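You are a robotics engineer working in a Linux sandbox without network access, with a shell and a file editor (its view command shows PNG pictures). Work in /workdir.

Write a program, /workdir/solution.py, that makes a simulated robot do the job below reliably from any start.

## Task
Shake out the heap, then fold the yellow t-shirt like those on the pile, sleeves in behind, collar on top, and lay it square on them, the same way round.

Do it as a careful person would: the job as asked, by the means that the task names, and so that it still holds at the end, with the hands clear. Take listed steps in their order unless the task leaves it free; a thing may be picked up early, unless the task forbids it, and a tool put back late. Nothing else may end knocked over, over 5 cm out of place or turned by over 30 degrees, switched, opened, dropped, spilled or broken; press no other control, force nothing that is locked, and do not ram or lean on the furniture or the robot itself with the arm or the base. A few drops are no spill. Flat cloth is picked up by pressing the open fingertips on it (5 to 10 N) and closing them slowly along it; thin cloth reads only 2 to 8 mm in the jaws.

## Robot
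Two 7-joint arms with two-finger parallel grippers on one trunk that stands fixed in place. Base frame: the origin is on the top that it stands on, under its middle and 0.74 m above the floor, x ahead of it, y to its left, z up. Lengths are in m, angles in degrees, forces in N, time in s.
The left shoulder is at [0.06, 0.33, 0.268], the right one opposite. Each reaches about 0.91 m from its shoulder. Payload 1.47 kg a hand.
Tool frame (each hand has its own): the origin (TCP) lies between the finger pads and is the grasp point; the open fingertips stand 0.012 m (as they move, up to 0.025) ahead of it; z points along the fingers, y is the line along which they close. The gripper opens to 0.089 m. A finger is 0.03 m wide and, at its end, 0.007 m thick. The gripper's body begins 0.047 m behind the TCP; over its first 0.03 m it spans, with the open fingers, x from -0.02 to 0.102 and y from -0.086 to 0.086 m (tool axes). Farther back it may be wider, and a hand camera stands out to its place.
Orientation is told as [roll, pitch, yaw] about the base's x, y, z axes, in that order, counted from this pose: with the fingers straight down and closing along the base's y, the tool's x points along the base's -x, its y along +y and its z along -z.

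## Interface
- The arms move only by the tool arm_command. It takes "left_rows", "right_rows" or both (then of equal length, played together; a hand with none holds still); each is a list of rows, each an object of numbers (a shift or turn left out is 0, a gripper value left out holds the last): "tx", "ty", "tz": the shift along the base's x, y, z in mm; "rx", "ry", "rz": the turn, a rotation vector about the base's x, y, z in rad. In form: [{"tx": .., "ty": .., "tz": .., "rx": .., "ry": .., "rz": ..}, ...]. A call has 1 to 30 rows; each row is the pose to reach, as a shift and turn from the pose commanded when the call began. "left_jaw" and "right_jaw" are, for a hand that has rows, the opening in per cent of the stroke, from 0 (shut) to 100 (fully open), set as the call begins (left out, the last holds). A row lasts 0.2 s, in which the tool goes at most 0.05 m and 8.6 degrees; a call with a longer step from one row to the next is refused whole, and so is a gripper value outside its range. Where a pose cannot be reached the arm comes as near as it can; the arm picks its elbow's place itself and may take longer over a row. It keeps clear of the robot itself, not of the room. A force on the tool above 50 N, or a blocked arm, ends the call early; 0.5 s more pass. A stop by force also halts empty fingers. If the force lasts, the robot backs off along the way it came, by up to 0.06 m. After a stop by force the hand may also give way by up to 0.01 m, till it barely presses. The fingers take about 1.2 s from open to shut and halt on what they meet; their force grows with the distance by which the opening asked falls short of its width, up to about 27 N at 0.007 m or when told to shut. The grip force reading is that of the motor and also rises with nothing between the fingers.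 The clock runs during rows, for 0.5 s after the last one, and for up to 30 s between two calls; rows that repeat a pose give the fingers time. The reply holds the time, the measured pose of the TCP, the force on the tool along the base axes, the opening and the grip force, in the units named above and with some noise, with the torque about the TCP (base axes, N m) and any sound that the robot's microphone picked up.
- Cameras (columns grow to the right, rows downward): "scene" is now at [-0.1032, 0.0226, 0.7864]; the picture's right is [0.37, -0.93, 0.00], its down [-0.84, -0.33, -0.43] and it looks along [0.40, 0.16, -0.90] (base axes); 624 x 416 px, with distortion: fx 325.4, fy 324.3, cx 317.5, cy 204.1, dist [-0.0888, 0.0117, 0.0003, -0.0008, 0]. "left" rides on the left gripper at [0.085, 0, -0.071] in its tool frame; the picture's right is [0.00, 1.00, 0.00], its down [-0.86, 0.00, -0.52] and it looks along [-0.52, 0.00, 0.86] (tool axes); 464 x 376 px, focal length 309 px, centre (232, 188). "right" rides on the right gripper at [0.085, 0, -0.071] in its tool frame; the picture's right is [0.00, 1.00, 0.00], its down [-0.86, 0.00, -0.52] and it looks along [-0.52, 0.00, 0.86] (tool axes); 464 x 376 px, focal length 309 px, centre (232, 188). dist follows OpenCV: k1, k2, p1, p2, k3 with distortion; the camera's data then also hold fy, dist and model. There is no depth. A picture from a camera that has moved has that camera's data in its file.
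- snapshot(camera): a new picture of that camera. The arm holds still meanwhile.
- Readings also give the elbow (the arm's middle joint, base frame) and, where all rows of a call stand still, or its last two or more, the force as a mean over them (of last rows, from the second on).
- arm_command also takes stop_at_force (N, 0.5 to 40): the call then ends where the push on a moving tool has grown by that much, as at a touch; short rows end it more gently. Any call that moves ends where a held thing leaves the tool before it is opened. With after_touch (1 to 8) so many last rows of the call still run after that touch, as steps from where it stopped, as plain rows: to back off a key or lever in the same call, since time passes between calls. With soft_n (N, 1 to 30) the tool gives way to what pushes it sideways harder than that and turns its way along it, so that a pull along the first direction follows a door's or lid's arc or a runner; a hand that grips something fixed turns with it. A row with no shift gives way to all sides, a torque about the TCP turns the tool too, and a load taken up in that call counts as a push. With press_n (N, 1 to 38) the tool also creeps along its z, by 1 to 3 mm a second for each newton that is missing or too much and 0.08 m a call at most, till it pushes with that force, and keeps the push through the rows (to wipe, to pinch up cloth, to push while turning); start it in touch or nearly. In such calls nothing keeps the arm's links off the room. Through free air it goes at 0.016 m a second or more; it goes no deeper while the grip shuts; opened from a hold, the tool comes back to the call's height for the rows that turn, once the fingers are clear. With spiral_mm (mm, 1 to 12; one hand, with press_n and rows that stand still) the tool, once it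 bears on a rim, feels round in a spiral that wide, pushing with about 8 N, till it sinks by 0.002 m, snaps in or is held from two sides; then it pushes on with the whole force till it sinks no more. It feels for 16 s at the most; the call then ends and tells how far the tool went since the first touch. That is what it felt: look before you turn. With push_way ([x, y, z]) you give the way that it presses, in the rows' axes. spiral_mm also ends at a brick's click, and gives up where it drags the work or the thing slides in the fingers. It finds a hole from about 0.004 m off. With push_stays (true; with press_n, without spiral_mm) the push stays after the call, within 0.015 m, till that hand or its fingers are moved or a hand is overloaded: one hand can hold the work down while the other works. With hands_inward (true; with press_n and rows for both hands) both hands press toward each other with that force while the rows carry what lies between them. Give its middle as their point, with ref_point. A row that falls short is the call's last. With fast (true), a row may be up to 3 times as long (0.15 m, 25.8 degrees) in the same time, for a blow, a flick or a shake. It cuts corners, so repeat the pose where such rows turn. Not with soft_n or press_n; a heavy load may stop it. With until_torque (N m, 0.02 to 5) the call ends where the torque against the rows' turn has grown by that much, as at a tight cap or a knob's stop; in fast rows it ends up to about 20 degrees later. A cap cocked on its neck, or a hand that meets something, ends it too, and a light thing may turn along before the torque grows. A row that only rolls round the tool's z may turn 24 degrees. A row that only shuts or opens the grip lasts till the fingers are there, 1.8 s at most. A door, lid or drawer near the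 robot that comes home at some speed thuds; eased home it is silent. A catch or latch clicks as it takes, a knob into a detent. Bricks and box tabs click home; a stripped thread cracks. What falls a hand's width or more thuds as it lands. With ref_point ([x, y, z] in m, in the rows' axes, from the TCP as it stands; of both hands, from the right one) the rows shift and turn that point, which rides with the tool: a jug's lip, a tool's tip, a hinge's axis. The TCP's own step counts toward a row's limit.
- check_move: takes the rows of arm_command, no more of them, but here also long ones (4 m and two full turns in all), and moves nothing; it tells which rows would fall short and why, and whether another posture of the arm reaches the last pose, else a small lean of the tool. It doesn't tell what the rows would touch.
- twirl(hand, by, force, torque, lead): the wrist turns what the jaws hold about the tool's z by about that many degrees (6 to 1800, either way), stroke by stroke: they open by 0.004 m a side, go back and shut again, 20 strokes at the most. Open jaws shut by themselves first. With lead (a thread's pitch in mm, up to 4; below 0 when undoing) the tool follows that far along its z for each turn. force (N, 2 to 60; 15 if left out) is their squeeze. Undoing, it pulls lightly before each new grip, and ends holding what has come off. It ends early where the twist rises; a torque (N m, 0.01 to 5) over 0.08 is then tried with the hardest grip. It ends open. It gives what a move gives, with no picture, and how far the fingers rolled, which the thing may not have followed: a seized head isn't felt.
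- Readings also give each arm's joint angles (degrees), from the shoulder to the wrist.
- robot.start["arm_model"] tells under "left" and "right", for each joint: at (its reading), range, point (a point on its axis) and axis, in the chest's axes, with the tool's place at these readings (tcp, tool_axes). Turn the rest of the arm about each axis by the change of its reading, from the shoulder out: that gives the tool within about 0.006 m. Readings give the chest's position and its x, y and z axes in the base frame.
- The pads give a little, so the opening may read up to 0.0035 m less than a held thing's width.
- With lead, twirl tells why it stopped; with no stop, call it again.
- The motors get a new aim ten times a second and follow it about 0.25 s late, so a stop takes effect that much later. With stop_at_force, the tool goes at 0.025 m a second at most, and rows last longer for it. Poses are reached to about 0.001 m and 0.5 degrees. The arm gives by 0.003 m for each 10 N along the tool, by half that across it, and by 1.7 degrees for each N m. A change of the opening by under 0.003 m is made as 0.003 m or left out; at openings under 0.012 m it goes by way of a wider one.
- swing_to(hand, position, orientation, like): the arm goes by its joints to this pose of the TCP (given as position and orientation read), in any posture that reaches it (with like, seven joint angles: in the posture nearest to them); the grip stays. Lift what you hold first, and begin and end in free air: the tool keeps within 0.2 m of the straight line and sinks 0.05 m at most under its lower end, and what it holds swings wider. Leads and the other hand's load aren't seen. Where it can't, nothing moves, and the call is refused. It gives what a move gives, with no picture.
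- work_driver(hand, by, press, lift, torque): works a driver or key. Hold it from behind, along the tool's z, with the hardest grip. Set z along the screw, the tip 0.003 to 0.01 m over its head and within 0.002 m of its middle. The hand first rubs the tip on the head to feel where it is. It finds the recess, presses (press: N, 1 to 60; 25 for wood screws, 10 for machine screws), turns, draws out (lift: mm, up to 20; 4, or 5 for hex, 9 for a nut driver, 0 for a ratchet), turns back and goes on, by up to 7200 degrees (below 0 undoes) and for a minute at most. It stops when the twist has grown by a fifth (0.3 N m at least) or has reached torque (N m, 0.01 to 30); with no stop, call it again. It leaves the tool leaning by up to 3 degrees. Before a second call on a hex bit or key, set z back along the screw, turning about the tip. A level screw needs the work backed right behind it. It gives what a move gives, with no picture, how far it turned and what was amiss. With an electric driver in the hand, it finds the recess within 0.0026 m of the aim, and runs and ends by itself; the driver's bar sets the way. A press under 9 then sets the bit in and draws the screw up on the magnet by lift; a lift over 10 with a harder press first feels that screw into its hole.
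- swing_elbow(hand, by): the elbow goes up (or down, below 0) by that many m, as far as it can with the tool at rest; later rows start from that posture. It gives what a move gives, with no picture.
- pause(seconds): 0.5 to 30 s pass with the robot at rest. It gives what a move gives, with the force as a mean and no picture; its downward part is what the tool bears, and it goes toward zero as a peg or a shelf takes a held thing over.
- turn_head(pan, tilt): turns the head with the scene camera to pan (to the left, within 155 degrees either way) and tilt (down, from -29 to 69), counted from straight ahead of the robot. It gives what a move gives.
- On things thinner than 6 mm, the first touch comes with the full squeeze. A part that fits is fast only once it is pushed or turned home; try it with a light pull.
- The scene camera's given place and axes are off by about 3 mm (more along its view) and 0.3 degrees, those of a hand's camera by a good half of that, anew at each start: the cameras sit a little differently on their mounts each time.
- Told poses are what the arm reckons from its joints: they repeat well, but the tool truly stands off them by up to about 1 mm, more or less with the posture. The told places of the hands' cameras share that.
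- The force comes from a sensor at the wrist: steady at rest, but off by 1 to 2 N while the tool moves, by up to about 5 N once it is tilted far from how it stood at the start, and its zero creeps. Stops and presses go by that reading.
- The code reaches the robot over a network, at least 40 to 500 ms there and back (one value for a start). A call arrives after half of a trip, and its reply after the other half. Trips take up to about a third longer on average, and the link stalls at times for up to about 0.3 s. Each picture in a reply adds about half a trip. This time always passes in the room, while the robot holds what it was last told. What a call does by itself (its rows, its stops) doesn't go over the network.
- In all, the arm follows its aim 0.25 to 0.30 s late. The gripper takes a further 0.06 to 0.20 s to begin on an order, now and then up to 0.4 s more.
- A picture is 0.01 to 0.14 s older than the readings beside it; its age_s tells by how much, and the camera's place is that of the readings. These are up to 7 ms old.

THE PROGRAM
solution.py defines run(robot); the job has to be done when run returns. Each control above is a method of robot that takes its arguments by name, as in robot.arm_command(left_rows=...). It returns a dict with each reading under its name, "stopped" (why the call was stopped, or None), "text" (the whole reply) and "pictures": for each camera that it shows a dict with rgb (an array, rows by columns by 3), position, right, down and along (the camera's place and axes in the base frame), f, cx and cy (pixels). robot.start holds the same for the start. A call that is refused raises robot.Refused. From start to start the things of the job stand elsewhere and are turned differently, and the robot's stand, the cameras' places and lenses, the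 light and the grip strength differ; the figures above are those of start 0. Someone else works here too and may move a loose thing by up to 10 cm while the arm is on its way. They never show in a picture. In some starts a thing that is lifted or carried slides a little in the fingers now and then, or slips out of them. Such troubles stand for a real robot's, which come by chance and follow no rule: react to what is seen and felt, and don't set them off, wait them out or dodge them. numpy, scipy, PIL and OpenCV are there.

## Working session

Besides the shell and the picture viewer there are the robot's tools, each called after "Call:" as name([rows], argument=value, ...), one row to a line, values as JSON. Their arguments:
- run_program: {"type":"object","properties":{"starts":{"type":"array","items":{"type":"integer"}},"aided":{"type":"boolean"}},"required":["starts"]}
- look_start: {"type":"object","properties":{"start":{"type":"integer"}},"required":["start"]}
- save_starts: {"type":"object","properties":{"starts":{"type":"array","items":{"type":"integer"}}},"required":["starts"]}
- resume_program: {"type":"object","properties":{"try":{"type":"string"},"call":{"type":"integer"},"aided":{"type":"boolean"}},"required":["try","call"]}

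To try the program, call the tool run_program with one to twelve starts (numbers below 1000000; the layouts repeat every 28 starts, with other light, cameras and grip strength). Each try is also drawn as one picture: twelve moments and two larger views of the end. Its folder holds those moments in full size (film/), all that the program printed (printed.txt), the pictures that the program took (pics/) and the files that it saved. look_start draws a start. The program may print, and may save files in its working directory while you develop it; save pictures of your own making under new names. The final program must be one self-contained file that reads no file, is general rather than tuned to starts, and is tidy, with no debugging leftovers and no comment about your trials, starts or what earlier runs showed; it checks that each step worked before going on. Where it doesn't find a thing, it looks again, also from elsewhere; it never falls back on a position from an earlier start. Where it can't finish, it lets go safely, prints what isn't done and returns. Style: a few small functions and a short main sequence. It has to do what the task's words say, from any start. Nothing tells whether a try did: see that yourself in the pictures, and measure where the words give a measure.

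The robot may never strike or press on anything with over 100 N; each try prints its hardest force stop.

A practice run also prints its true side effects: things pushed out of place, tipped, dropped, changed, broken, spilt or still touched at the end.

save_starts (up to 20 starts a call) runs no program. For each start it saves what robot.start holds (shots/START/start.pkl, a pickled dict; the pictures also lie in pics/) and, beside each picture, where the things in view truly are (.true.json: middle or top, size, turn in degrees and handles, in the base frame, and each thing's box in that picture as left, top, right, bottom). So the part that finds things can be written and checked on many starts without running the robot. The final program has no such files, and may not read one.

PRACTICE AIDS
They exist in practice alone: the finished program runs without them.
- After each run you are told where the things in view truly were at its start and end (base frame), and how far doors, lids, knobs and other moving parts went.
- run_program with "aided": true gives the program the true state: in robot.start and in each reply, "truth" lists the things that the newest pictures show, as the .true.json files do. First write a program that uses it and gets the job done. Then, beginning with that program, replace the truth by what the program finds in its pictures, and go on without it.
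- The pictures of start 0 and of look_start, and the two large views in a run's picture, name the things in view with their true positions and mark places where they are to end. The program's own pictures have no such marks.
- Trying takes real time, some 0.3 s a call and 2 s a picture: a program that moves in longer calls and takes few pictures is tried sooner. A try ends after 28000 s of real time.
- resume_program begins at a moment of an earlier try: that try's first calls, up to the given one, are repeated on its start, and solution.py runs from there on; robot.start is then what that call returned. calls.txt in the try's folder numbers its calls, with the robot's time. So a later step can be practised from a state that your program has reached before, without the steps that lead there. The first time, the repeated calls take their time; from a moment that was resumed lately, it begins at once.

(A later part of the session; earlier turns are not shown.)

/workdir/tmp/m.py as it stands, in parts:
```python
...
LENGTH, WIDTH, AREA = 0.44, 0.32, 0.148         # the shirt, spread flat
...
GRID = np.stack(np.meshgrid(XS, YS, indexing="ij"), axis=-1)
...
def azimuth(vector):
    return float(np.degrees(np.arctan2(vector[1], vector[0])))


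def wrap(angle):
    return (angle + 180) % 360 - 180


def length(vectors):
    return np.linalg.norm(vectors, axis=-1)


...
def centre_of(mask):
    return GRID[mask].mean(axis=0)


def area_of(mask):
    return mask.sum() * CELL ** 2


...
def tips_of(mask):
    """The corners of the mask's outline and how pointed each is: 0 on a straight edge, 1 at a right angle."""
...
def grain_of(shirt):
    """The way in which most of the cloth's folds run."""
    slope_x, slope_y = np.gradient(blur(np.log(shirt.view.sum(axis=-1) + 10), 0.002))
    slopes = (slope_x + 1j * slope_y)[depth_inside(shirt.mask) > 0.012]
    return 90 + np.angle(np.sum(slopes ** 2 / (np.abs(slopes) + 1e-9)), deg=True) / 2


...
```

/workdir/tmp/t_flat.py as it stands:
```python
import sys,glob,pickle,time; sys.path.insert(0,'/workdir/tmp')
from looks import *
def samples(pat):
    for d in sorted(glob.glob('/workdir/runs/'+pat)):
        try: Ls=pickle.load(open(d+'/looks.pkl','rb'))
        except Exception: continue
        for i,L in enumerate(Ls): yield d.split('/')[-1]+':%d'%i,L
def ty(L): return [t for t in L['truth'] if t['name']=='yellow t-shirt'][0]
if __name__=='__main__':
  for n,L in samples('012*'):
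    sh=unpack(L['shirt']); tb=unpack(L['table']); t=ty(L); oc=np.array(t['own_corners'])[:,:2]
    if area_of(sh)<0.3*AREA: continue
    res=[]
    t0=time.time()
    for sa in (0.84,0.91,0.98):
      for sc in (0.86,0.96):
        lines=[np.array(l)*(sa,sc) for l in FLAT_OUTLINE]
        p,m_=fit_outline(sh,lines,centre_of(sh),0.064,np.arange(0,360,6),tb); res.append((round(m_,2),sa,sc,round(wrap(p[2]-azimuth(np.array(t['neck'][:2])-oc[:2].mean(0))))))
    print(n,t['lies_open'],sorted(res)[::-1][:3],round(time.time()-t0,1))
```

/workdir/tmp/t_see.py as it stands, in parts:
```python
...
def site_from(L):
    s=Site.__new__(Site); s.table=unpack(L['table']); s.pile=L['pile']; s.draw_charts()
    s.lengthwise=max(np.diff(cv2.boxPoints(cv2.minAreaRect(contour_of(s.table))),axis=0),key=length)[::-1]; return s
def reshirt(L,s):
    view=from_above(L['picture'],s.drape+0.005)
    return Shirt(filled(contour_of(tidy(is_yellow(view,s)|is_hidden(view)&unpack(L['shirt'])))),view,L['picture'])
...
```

View /workdir/tmp/a.png

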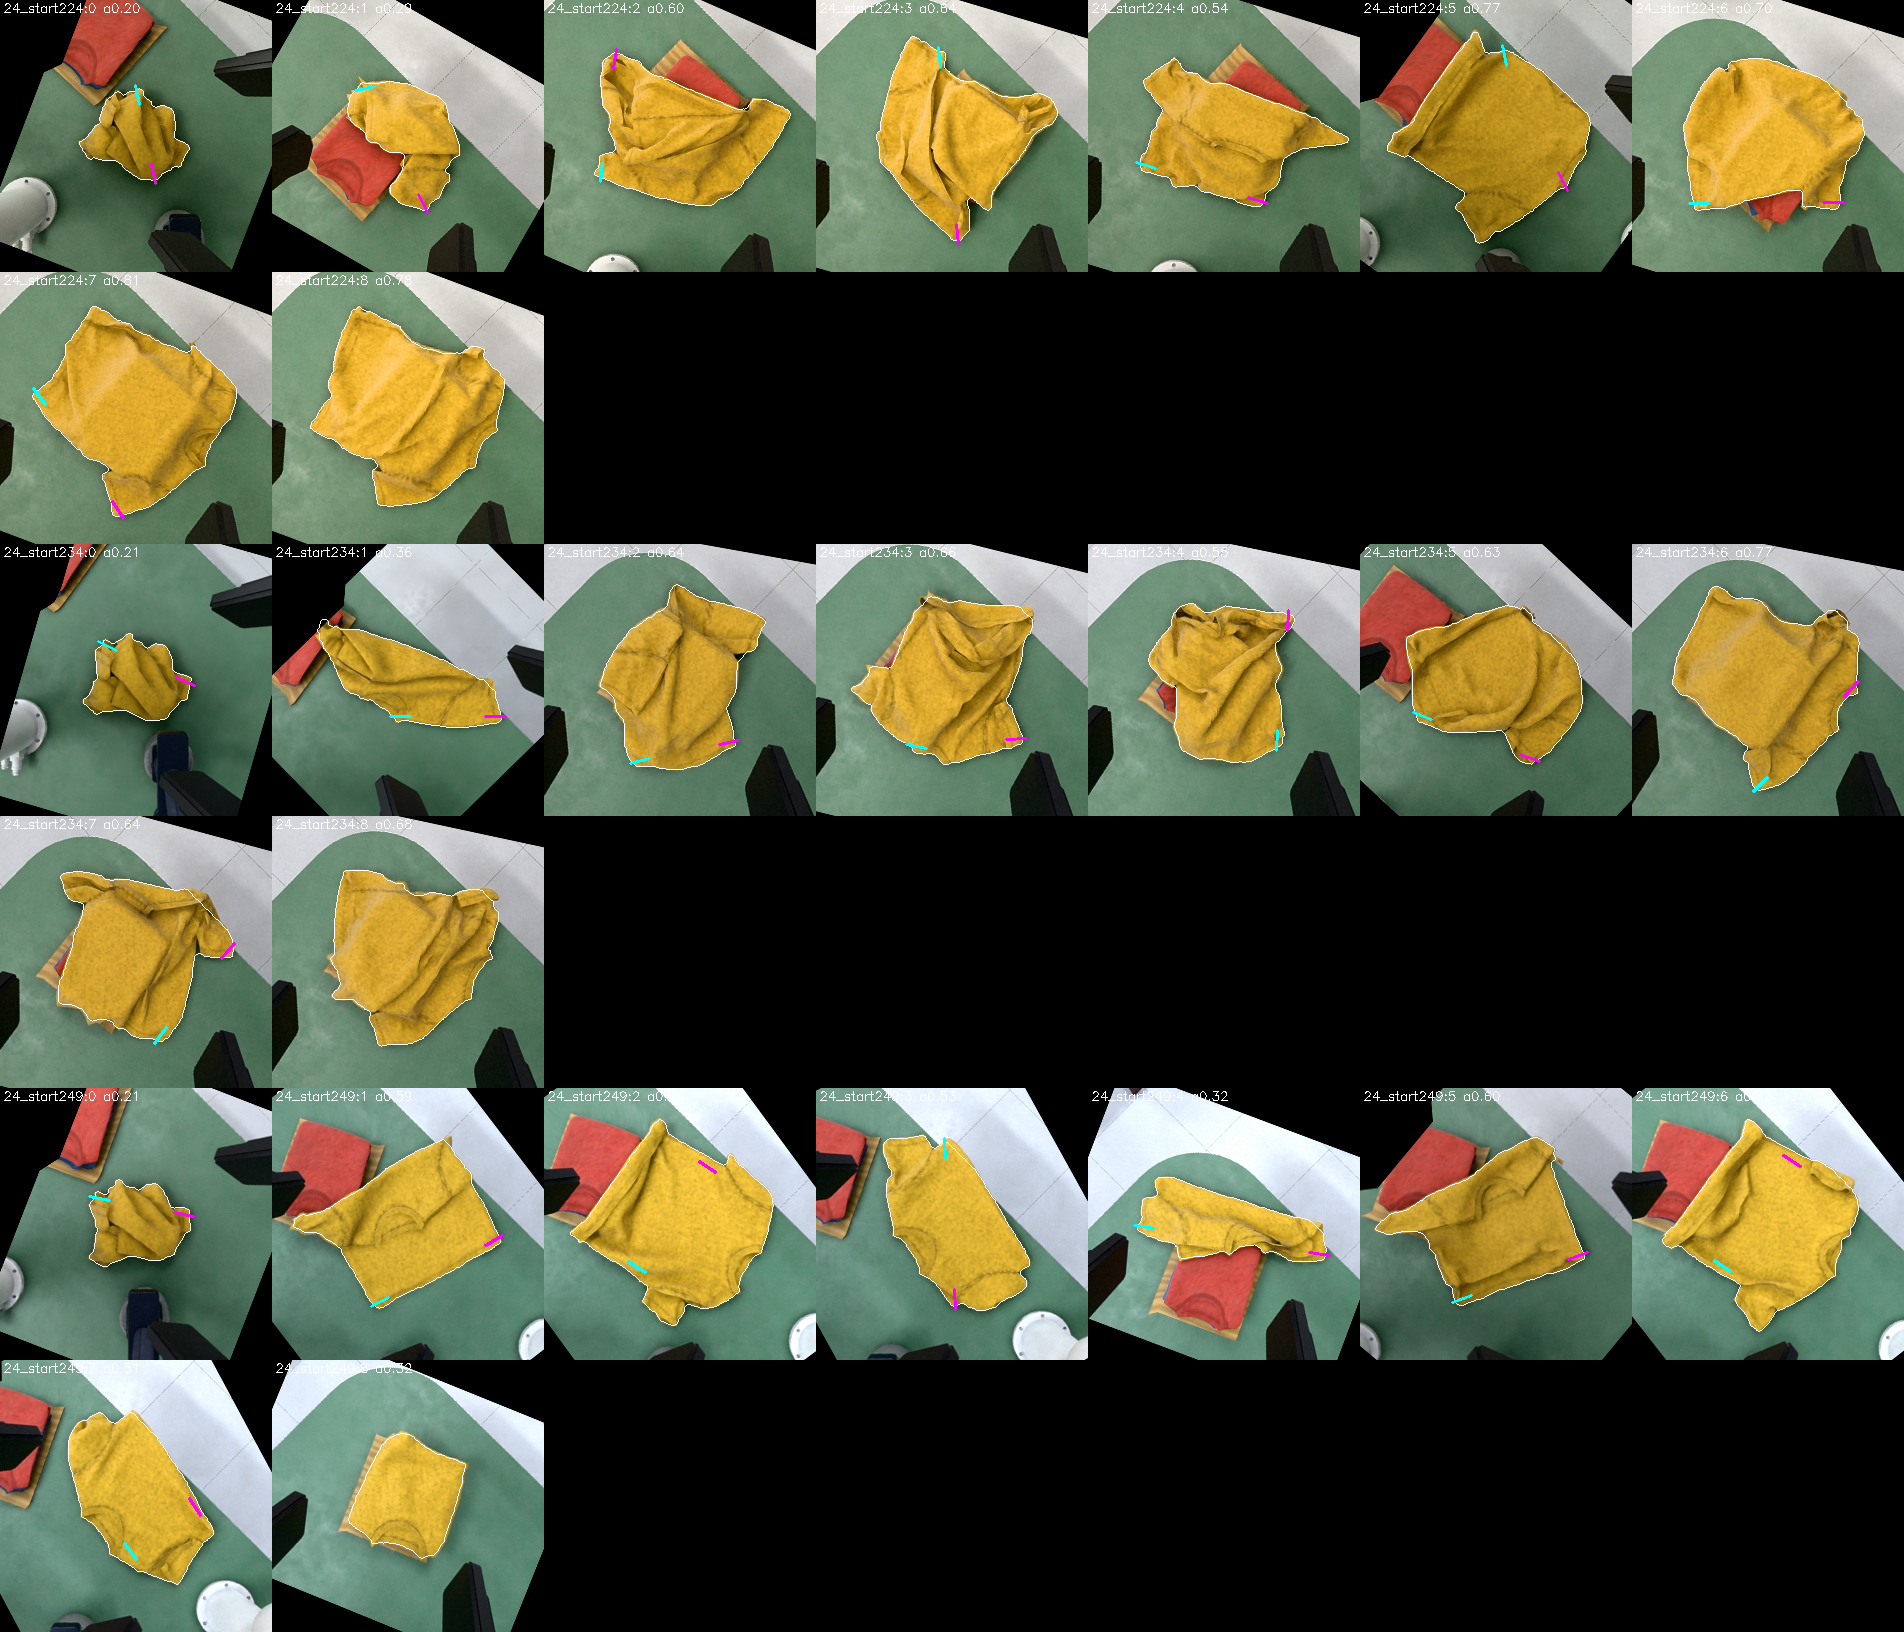

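```bash
cd /workdir && grep -A5 "LOOK 3" runs/024_start249/log.txt | cut -c1-170; grep -A9 "LOOK 5" runs/024_start224/log.txt | cut -c1-150; grep -E "closed|after pull" runs/024_start234/log.txt | head -2 | cut -c1-330; cat tmp/t_h.py tmp/t_see.py
```

```text
[84 200 r918] LOOK 3 area 0.53 pile [0.446, 0.167, 161.5]  []
[84 200 r918] fit_outline -> [[0.253, -0.043, 306.5], 0.55]
[84 200 r918] find_seam -> [[0.153, -0.002], 0.38]
[84 200 r918] find_half -> None
[84 200 r918] find_flat -> [None, False]
[84 200 r920] fit_outline -> [[0.347, 0.002, 277.5], 0.621]
[127 282 r1334] LOOK 5 area 0.77 pile [0.452, 0.175, 139.5]  []
[127 282 r1334] fit_outline -> [[0.305, -0.001, 237.0], 0.764]
[127 282 r1334] find_seam -> [[0.112, 0.002], 0.415]
[127 282 r1335] fit_outline -> [[0.316, 0.007, 242.0], 0.566]
[127 282 r1335] find_seam -> [[0.101, -0.006], 0.442]
[127 282 r1335] fit_outline -> [[0.286, -0.022, 235.0], 0.508]
[127 282 r1335] find_seam -> [[0.133, 0.028], 0.283]
[127 282 r1335] find_flat -> [None, np.True_]
[127 282 r1336] fit_outline -> [[0.402, 0.149, 235.0], 0.799]
[127 282 r1337] choose_corners -> [{'left': [0.474, -0.009], 'right': [0.197, -0.138]}, np.False_]
[19 38 r128] closed {'left': (0.0028, np.float64(0.008)), 'right': (0.0028, np.float64(0.004))}
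[23 51 r231] after pull_taut l [0.398, 0.186, 0.498, -19.8, 0.0, 0.0] gap=0.0028 F=[-0.5, -1.1, -0.4] q=[-15, -11, 31, 76, 6, 113, -2] | r [0.26, -0.187, 0.498, -20.0, 0.0, 0.0] gap=0.0028 F=[0.3, 1.6, 0.4] q=[12, -32, 12, 94, 7, 117, 45] |
import sys; sys.path.insert(0,'/workdir/tmp')
from t_see import *
ims=[]; rows=[]
for pat in sys.argv[1:]:
  for d in sorted(glob.glob('/workdir/runs/'+pat)):
    try: L=pickle.load(open(d+'/looks.pkl','rb'))[0]
    except Exception: continue
    if not L['truth']: continue
    s=site_from(L); sh=reshirt(L,s); L['shirt']=np.packbits(sh.mask); t=ty(L); C=np.array(t['own_corners'])[:,:2]; N=np.array(t['neck'][:2])
    tips=tips_of(sh.mask); g=grain_of(sh)
    def name(p):
        dd=[length(p-C[0]),length(p-C[1]),length(p-C[2]),length(p-C[3])-0.02,length(p-N)]; k=int(np.argmin(dd)); return ['H0','H1','S2','S3','N'][k] if dd[k]<0.04 else '?'
    op=[]
    for (a,sa),(b,sb) in combinations(tips,2):
        span=length(a-b); ask=np.sin(np.radians(azimuth(a-b)-g))**8
        op.append((round(14*span+3.5*(min(sa,.67)+min(sb,.67))-1.5*ask,2),'-'.join(sorted([name(a),name(b)])),round(span,3),round(float(sa),2),round(float(sb),2),round(ask,2)))
    op.sort(reverse=True); good=[o for o in op if o[1]=='S2-S3']; bad=[o for o in op if o[1]!='S2-S3']
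    mg=(good[0][0] if good else -9)-bad[0][0]; rows.append((mg,d[-12:],good[:1],bad[0],L,tips))
rows.sort(key=lambda r:r[0])
for r in rows[:10]:
    print('%.2f'%r[0],r[1],*[str(x).replace('np.float64','').replace('np.float32','') for x in r[2:4]])
    L=r[4]; L['pinches']={('left' if i==0 else i):np.array([*p,0]) for i,(p,_) in enumerate(r[5])}
    ims.append(tile(L,r[1],half=0.15,px=0.0009))
print(len(rows),np.round([r[0] for r in rows],1))
cv2.imwrite('/workdir/tmp/a.png',np.vstack([np.hstack(ims[i:i+5]) for i in (0,5)]))
import sys; sys.path.insert(0,'/workdir/tmp')
from t_flat import *
import m
def site_from(L):
    s=Site.__new__(Site); s.table=unpack(L['table']); s.pile=L['pile']; s.draw_charts()
    s.lengthwise=max(np.diff(cv2.boxPoints(cv2.minAreaRect(contour_of(s.table))),axis=0),key=length)[::-1]; return s
def reshirt(L,s):
    view=from_above(L['picture'],s.drape+0.005)
    return Shirt(filled(contour_of(tidy(is_yellow(view,s)|is_hidden(view)&unpack(L['shirt'])))),view,L['picture'])
TR=[]
for nm in('fit_outline','find_seam'):
    def w(f):
        def g(*a,**k): r=f(*a,**k); TR.append(round(r[1],2)); return r
        return g
    setattr(m,nm,w(getattr(m,nm)))
if __name__=='__main__':
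  ims=[]
  for n,L in samples(sys.argv[1]):
    i=int(n.split(':')[1])
    if len(sys.argv)>2 and str(i) not in sys.argv[2]: continue
    s=site_from(L); sh=reshirt(L,s); t0=time.time(); L['shirt']=np.packbits(sh.mask); TR.clear()
    if lies_on_pile(s,sh): kind='packet %s'%is_neat(s,sh); L['pinches']=None
    elif (h:=find_half(s,sh)) is not None: kind='half'; L['pinches']={'left':np.array([*place(h,(0.012,CREASE)),h[2]+90]),'right':np.array([*place(h,(0.185,CREASE)),h[2]+90])}
    elif (f:=find_flat(s,sh)) is not None: L['pinches'],c=middle_pinches(s,sh,f); kind='flat %.1f'%c
    else:
        held=None if i==0 else np.array(ty(L)['own_corners'])[2:,:2] if i==1 else np.array(ty(L)['own_corners'])[:2,:2]
        sp,hem=choose_corners(s,sh,held); l=azimuth(sp['left']-sp['right']); L['pinches']={h:closing_way(s,sp[h],l) for h in HANDS}; kind='hem' if hem else 'any'
    print(n,kind,TR,'axis %.0f'%(azimuth(s.lengthwise)%180),'%.1fs'%(time.time()-t0))
    ims.append(tile(L,n[9:]+' '+kind,half=0.15 if i==0 else 0.28,px=0.0024*(0.15/0.28 if i==0 else 1))[:232,:232])
  ims+=[ims[0]*0]*(-len(ims)%8)
  cv2.imwrite('/workdir/tmp/a.png',np.vstack([np.hstack(ims[i:i+8]) for i in range(0,len(ims),8)]))
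```

View /workdir/runs/024_start234/film.png

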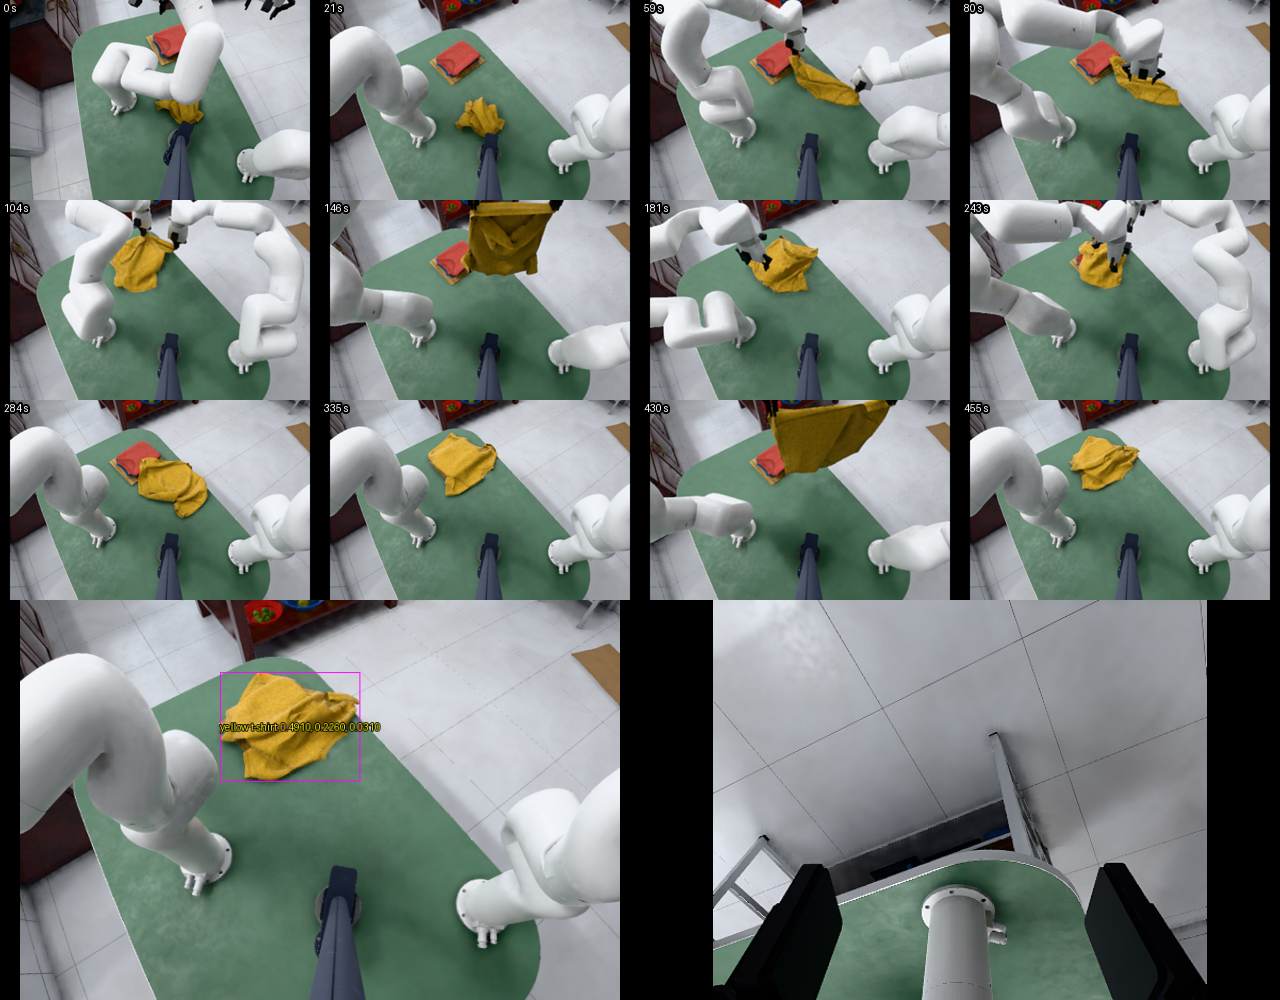

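```bash
cd /workdir && cat tmp/t_flat.py | head -20; ls shots | wc -l; ls shots/0 shots/0/pics; python3 - <<'E'
import json
print(json.load(open('/workdir/tmp/layouts.json'))['0'])
import glob
f=sorted(glob.glob('/workdir/shots/0/**/*scene*.true.json',recursive=True)); print(f); print(open(f[0]).read()[:700])
E
```

```text
import sys,glob,pickle,time; sys.path.insert(0,'/workdir/tmp')
from looks import *
def samples(pat):
    for d in sorted(glob.glob('/workdir/runs/'+pat)):
        try: Ls=pickle.load(open(d+'/looks.pkl','rb'))
        except Exception: continue
        for i,L in enumerate(Ls): yield d.split('/')[-1]+':%d'%i,L
def ty(L): return [t for t in L['truth'] if t['name']=='yellow t-shirt'][0]
if __name__=='__main__':
  for n,L in samples('012*'):
    sh=unpack(L['shirt']); tb=unpack(L['table']); t=ty(L); oc=np.array(t['own_corners'])[:,:2]
    if area_of(sh)<0.3*AREA: continue
    res=[]
    t0=time.time()
    for sa in (0.84,0.91,0.98):
      for sc in (0.86,0.96):
        lines=[np.array(l)*(sa,sc) for l in FLAT_OUTLINE]
        p,m_=fit_outline(sh,lines,centre_of(sh),0.064,np.arange(0,360,6),tb); res.append((round(m_,2),sa,sc,round(wrap(p[2]-azimuth(np.array(t['neck'][:2])-oc[:2].mean(0))))))
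    print(n,t['lies_open'],sorted(res)[::-1][:3],round(time.time()-t0,1))
28
shots/0:
pics
start.pkl

shots/0/pics:
000_left.json
000_left.png
000_left.true.json
000_right.json
000_right.png
000_right.true.json
000_scene.json
000_scene.png
000_scene.true.json
{'table': [0.12929833086813697, 0.16368049174481694, 0.785639957972787], 'board': [0.449, 0.185, 48.0], 'pile': [0.451, 0.178, 49.0], 'heap': [0.213, 0.093]}
['/workdir/shots/0/pics/000_scene.true.json']
{"time_s": 0.0, "things": [{"name": "yellow t-shirt", "centre": [0.213, 0.093, 0.028], "corners": [[0.124, 0.049, 0.038], [0.188, -0.025, 0.013], [0.318, 0.132, 0.011], [0.2, 0.218, 0.008]], "top_z": 0.073, "own_corners": [[0.227, 0.029, 0.002], [0.291, 0.095, 0.002], [0.3, 0.135, 0.001], [0.162, 0.015, 0.001]], "lies_open": 0.2, "neck": [0.184, 0.19, 0.002], "box": [292, 181, 380, 258]}, {"name": "folded red t-shirt", "centre": [0.451, 0.178, 0.039], "size": [0.189, 0.229, 0.021], "yaw": 49.0, "tilt": 0, "foot_top_z": [0.029, 0.05], "box": [299, 103, 386, 171]}, {"name": "folded blue t-shirt", "centre": [0.446, 0.191, 0.018], "size": [0.189, 0.229, 0.021], "yaw": 46.0, "tilt": 0, "foot_top_
```

```bash
cd /workdir && python3 - <<'E'
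s=open('tmp/t_h.py').read()
s=s.replace("    if not L['truth']: continue\n","    import json\n    try: L['truth']=json.load(open('/workdir/shots/%d/pics/000_scene.true.json'%(int(d.split('start')[-1])%28)))['things']; ty(L)\n    except Exception: continue\n")
open('tmp/t_h.py','w').write(s)
E
python3 tmp/t_h.py '01[5-9]*' '02*'
```

```text
-0.19 024_start224 [((6.87), 'S2-S3', (0.202), 0.81, 0.52, (0.07))] ((7.06), 'H1-S3', (0.17), 0.84, 0.81, (0.01))
-0.05 022_start168 [((6.94), 'S2-S3', (0.196), 0.81, 0.55, (0.06))] ((6.99), 'H1-S3', (0.165), 0.83, 0.81, (0.01))
0.09 016_start112 [((7.12), 'S2-S3', (0.198), 0.8, 0.59, (0.04))] ((7.03), 'H1-S3', (0.168), 0.88, 0.8, (0.0))
0.13 022_start175 [((7.12), 'S2-S3', (0.211), 0.8, 0.57, (0.12))] ((6.99), 'H1-S3', (0.164), 0.97, 0.8, (0.0))
0.16 018_start140 [((7.13), 'S2-S3', (0.195), 0.77, 0.6, (0.04))] ((6.97), 'H1-S3', (0.163), 0.83, 0.77, (0.0))
0.25 016_start119 [((7.23), 'S2-S3', (0.213), 0.81, 0.6, (0.13))] ((6.98), 'H1-S3', (0.164), 0.81, 0.7, (0.0))
0.27 s/021_start0 [((7.3), 'S2-S3', (0.2), 0.78, 0.64, (0.05))] ((7.03), 'H1-S3', (0.167), 0.88, 0.78, (0.0))
0.27 024_start248 [((7.32), 'S2-S3', (0.22), 0.83, 0.59, (0.1))] ((7.05), 'H1-S3', (0.169), 0.94, 0.83, (0.0))
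0.31 s/019_start0 [((7.34), 'S2-S3', (0.202), 0.86, 0.64, (0.04))] ((7.03), 'H1-S3', (0.167), 0.86, 0.8, (0.0))
0.37 024_start250 [((7.35), 'S2-S3', (0.215), 0.88, 0.61, (0.1))] ((6.98), 'N-S3', (0.246), 0.89, 0.88, (0.77))
77 [-0.2 -0.   0.1  0.1  0.2  0.2  0.3  0.3  0.3  0.4  0.4  0.5  0.5  0.5
  0.5  0.5  0.5  0.5  0.5  0.5  0.5  0.5  0.5  0.5  0.5  0.5  0.5  0.5
  0.5  0.5  0.5  0.5  0.5  0.5  0.5  0.5  0.5  0.5  0.5  0.5  0.5  0.5
  0.5  0.5  0.5  0.5  0.5  0.5  0.5  0.5  0.5  0.5  0.5  0.5  0.5  0.5
  0.5  0.5  0.5  0.5  0.5  0.6  0.6  0.6  0.6  0.6  0.6  0.6  0.6  0.6
  0.6  0.6  0.6  0.6  0.6  0.6  0.6]
```

View /workdir/tmp/a.png

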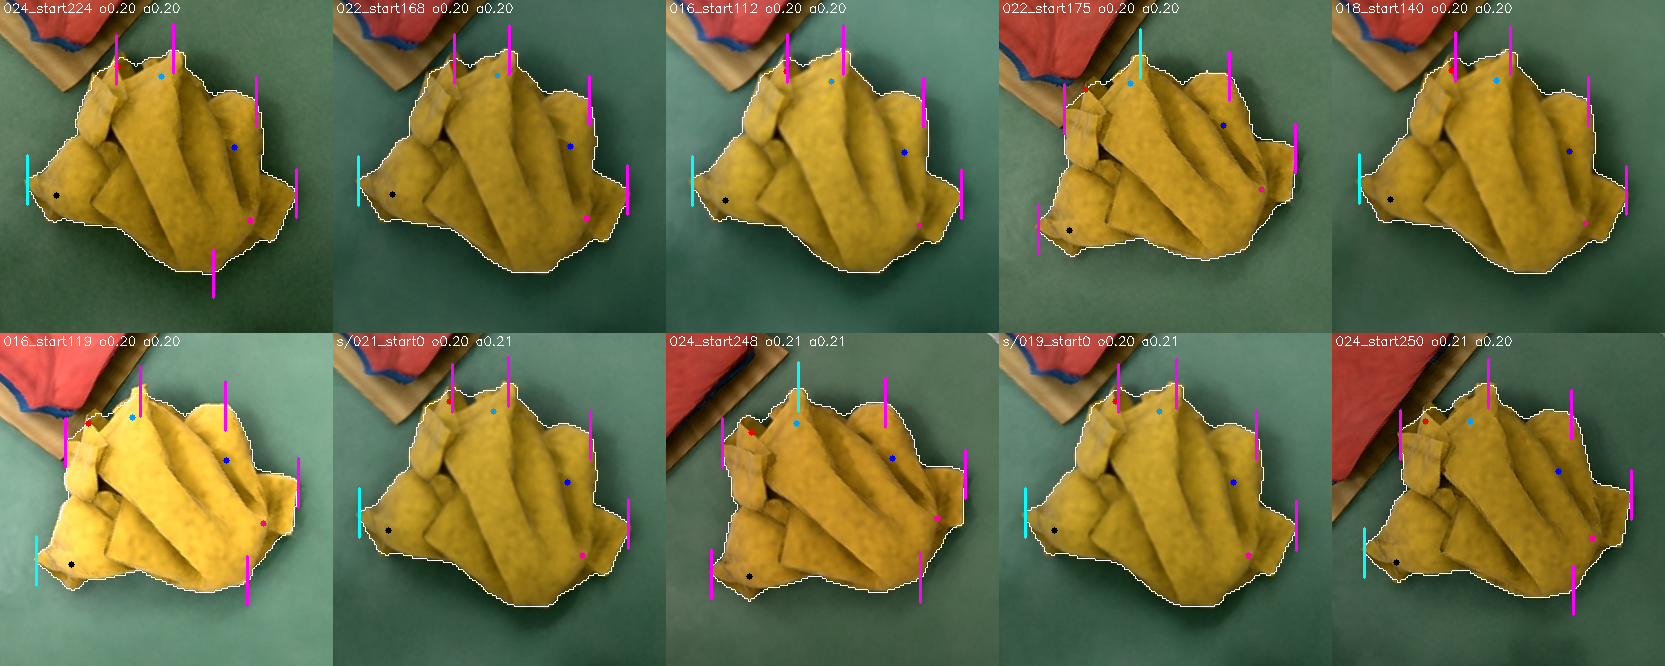

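```bash
cd /workdir && cat > tmp/t_h2.py <<'E'
import sys,json; sys.path.insert(0,'/workdir/tmp')
from t_see import *
import os
if not os.path.exists('/tmp/h2.pkl') or len(sys.argv)>1:
  S=[]
  for d in sorted(glob.glob('/workdir/runs/01[5-9]*')+glob.glob('/workdir/runs/0[2-9]*')):
    try: L=pickle.load(open(d+'/looks.pkl','rb'))[0]; L['truth']=json.load(open('/workdir/shots/%d/pics/000_scene.true.json'%(int(d.split('start')[-1])%28)))['things']; t=ty(L)
    except Exception: continue
    s=site_from(L); sh=reshirt(L,s); C=np.array(t['own_corners'])[:,:2]; N=np.array(t['neck'][:2])
    if area_of(sh.mask)>0.25*AREA: continue
    tips=tips_of(sh.mask); g=grain_of(sh)
    def name(p):
        dd=[length(p-C[0]),length(p-C[1]),length(p-C[2]),length(p-C[3])-0.02,length(p-N)]; k=int(np.argmin(dd)); return ['H0','H1','S2','S3','N'][k] if dd[k]<0.04 else '?'
    op=[]
    for (a,sa),(b,sb) in combinations(tips,2):
        sp=[centre_of(sh.mask&(length(GRID-q)<0.028)) for q in (a,b)]
        op.append(('-'.join(sorted([name(a),name(b)])),length(a-b),float(sa),float(sb),abs(wrap(2*(azimuth(a-b)-g))/2),length(sp[0]-sp[1])))
    S.append((d[-12:],op))
  pickle.dump(S,open('/tmp/h2.pkl','wb'))
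S=pickle.load(open('/tmp/h2.pkl','rb'))
from collections import defaultdict
T=defaultdict(list)
for n,op in S:
    for o in op:
        if o[1]>0.16: T[o[0]].append([o[1],min(o[2:4]),max(o[2:4]),o[4],o[5]])
np.set_printoptions(suppress=True,precision=3,linewidth=200)
for k,v in T.items(): v=np.array(v); print(k.ljust(6),len(v),'min',v.min(0),'med',np.median(v,0),'max',v.max(0))
E
python3 tmp/t_h2.py
```

```text
H1-N   75 min [ 0.177  0.703  0.812 56.234  0.156] med [ 0.184  0.844  0.908 60.53   0.161] max [ 0.19   0.949  0.985 65.802  0.166]
N-S3   117 min [ 0.184  0.452  0.812 50.574  0.16 ] med [ 0.242  0.764  0.891 74.648  0.213] max [ 0.247  0.88   0.985 79.663  0.218]
?-N    81 min [ 0.187  0.459  0.798 52.535  0.162] med [ 0.22   0.605  0.894 81.555  0.194] max [ 0.225  0.878  0.985 86.739  0.198]
H1-S3  108 min [0.16  0.452 0.703 0.089 0.148] med [ 0.169  0.763  0.851 25.528  0.154] max [ 0.208  0.851  0.974 32.208  0.18 ]
S2-S3  117 min [0.195 0.452 0.515 9.829 0.176] med [ 0.209  0.692  0.801 38.868  0.189] max [ 0.226  0.852  0.88  50.908  0.201]
?-S3   21 min [0.16  0.455 0.558 4.814 0.136] med [ 0.161  0.485  0.622 23.944  0.138] max [ 0.204  0.529  0.894 27.017  0.179]
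?-H1   3 min [0.2   0.455 0.836 1.714 0.173] med [0.204 0.459 0.854 2.06  0.176] max [ 0.204  0.49   0.896 12.42   0.177]
?-S2   3 min [0.206 0.455 0.73  2.737 0.18 ] med [ 0.218  0.459  0.762 12.104  0.19 ] max [ 0.219  0.49   0.795 13.016  0.192]
?-?    2 min [ 0.162  0.455  0.565 24.417  0.138] med [ 0.165  0.457  0.592 30.489  0.14 ] max [ 0.169  0.459  0.62  36.562  0.142]
```

```bash
cd /workdir && cat > /tmp/g.py <<'E'
import pickle,itertools,numpy as np
S=pickle.load(open('/tmp/h2.pkl','rb')); R=[]
for cap,w,k,p in itertools.product((0.52,0.55,0.58,0.62,0.67),(2,3.5,5,7,10),(1.5,2.5,3.5),(6,8,12)):
    M=[]
    for n,op in S:
        sc=[(14*o[1]+w*(min(o[2],cap)+min(o[3],cap))-k*np.sin(np.radians(o[4]))**p,o[0]) for o in op if o[1]>0.19]
        M.append(max([s for s,q in sc if q=='S2-S3'],default=-9)-max([s for s,q in sc if q!='S2-S3'],default=-9))
    R.append((np.round(np.sort(M)[:6],2).tolist(),cap,w,k,p))
for r in sorted(R,reverse=True)[:12]: print(r)
print([r for r in R if r[1:]==(0.67,3.5,1.5,8)])
E
python3 /tmp/g.py
```

```text
([0.26, 0.28, 0.28, 0.28, 0.28, 0.3], 0.55, 10, 1.5, 12)
([0.25, 0.72, 0.77, 0.79, 0.88, 0.93], 0.62, 10, 2.5, 12)
([0.25, 0.57, 0.57, 0.58, 0.62, 0.73], 0.58, 10, 2.5, 12)
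([0.25, 0.27, 0.27, 0.28, 0.43, 0.52], 0.55, 10, 2.5, 12)
([0.23, 0.98, 1.03, 1.13, 1.17, 1.21], 0.67, 10, 3.5, 12)
([0.23, 0.96, 0.97, 0.97, 1.13, 1.2], 0.62, 10, 3.5, 12)
([0.23, 0.56, 0.57, 0.57, 0.73, 0.8], 0.58, 10, 3.5, 12)
([0.23, 0.26, 0.27, 0.27, 0.43, 0.5], 0.55, 10, 3.5, 12)
([0.19, 0.23, 0.24, 0.25, 0.4, 0.46], 0.55, 10, 1.5, 8)
([0.16, 0.28, 0.3, 0.34, 0.35, 0.36], 0.58, 7, 1.5, 12)
([0.16, 0.2, 0.23, 0.25, 0.26, 0.28], 0.55, 7, 1.5, 12)
([0.15, 0.68, 0.69, 0.7, 0.74, 0.77], 0.62, 7, 2.5, 12)
[([-0.03, 0.18, 0.25, 0.27, 0.3, 0.32], 0.67, 3.5, 1.5, 8)]
```

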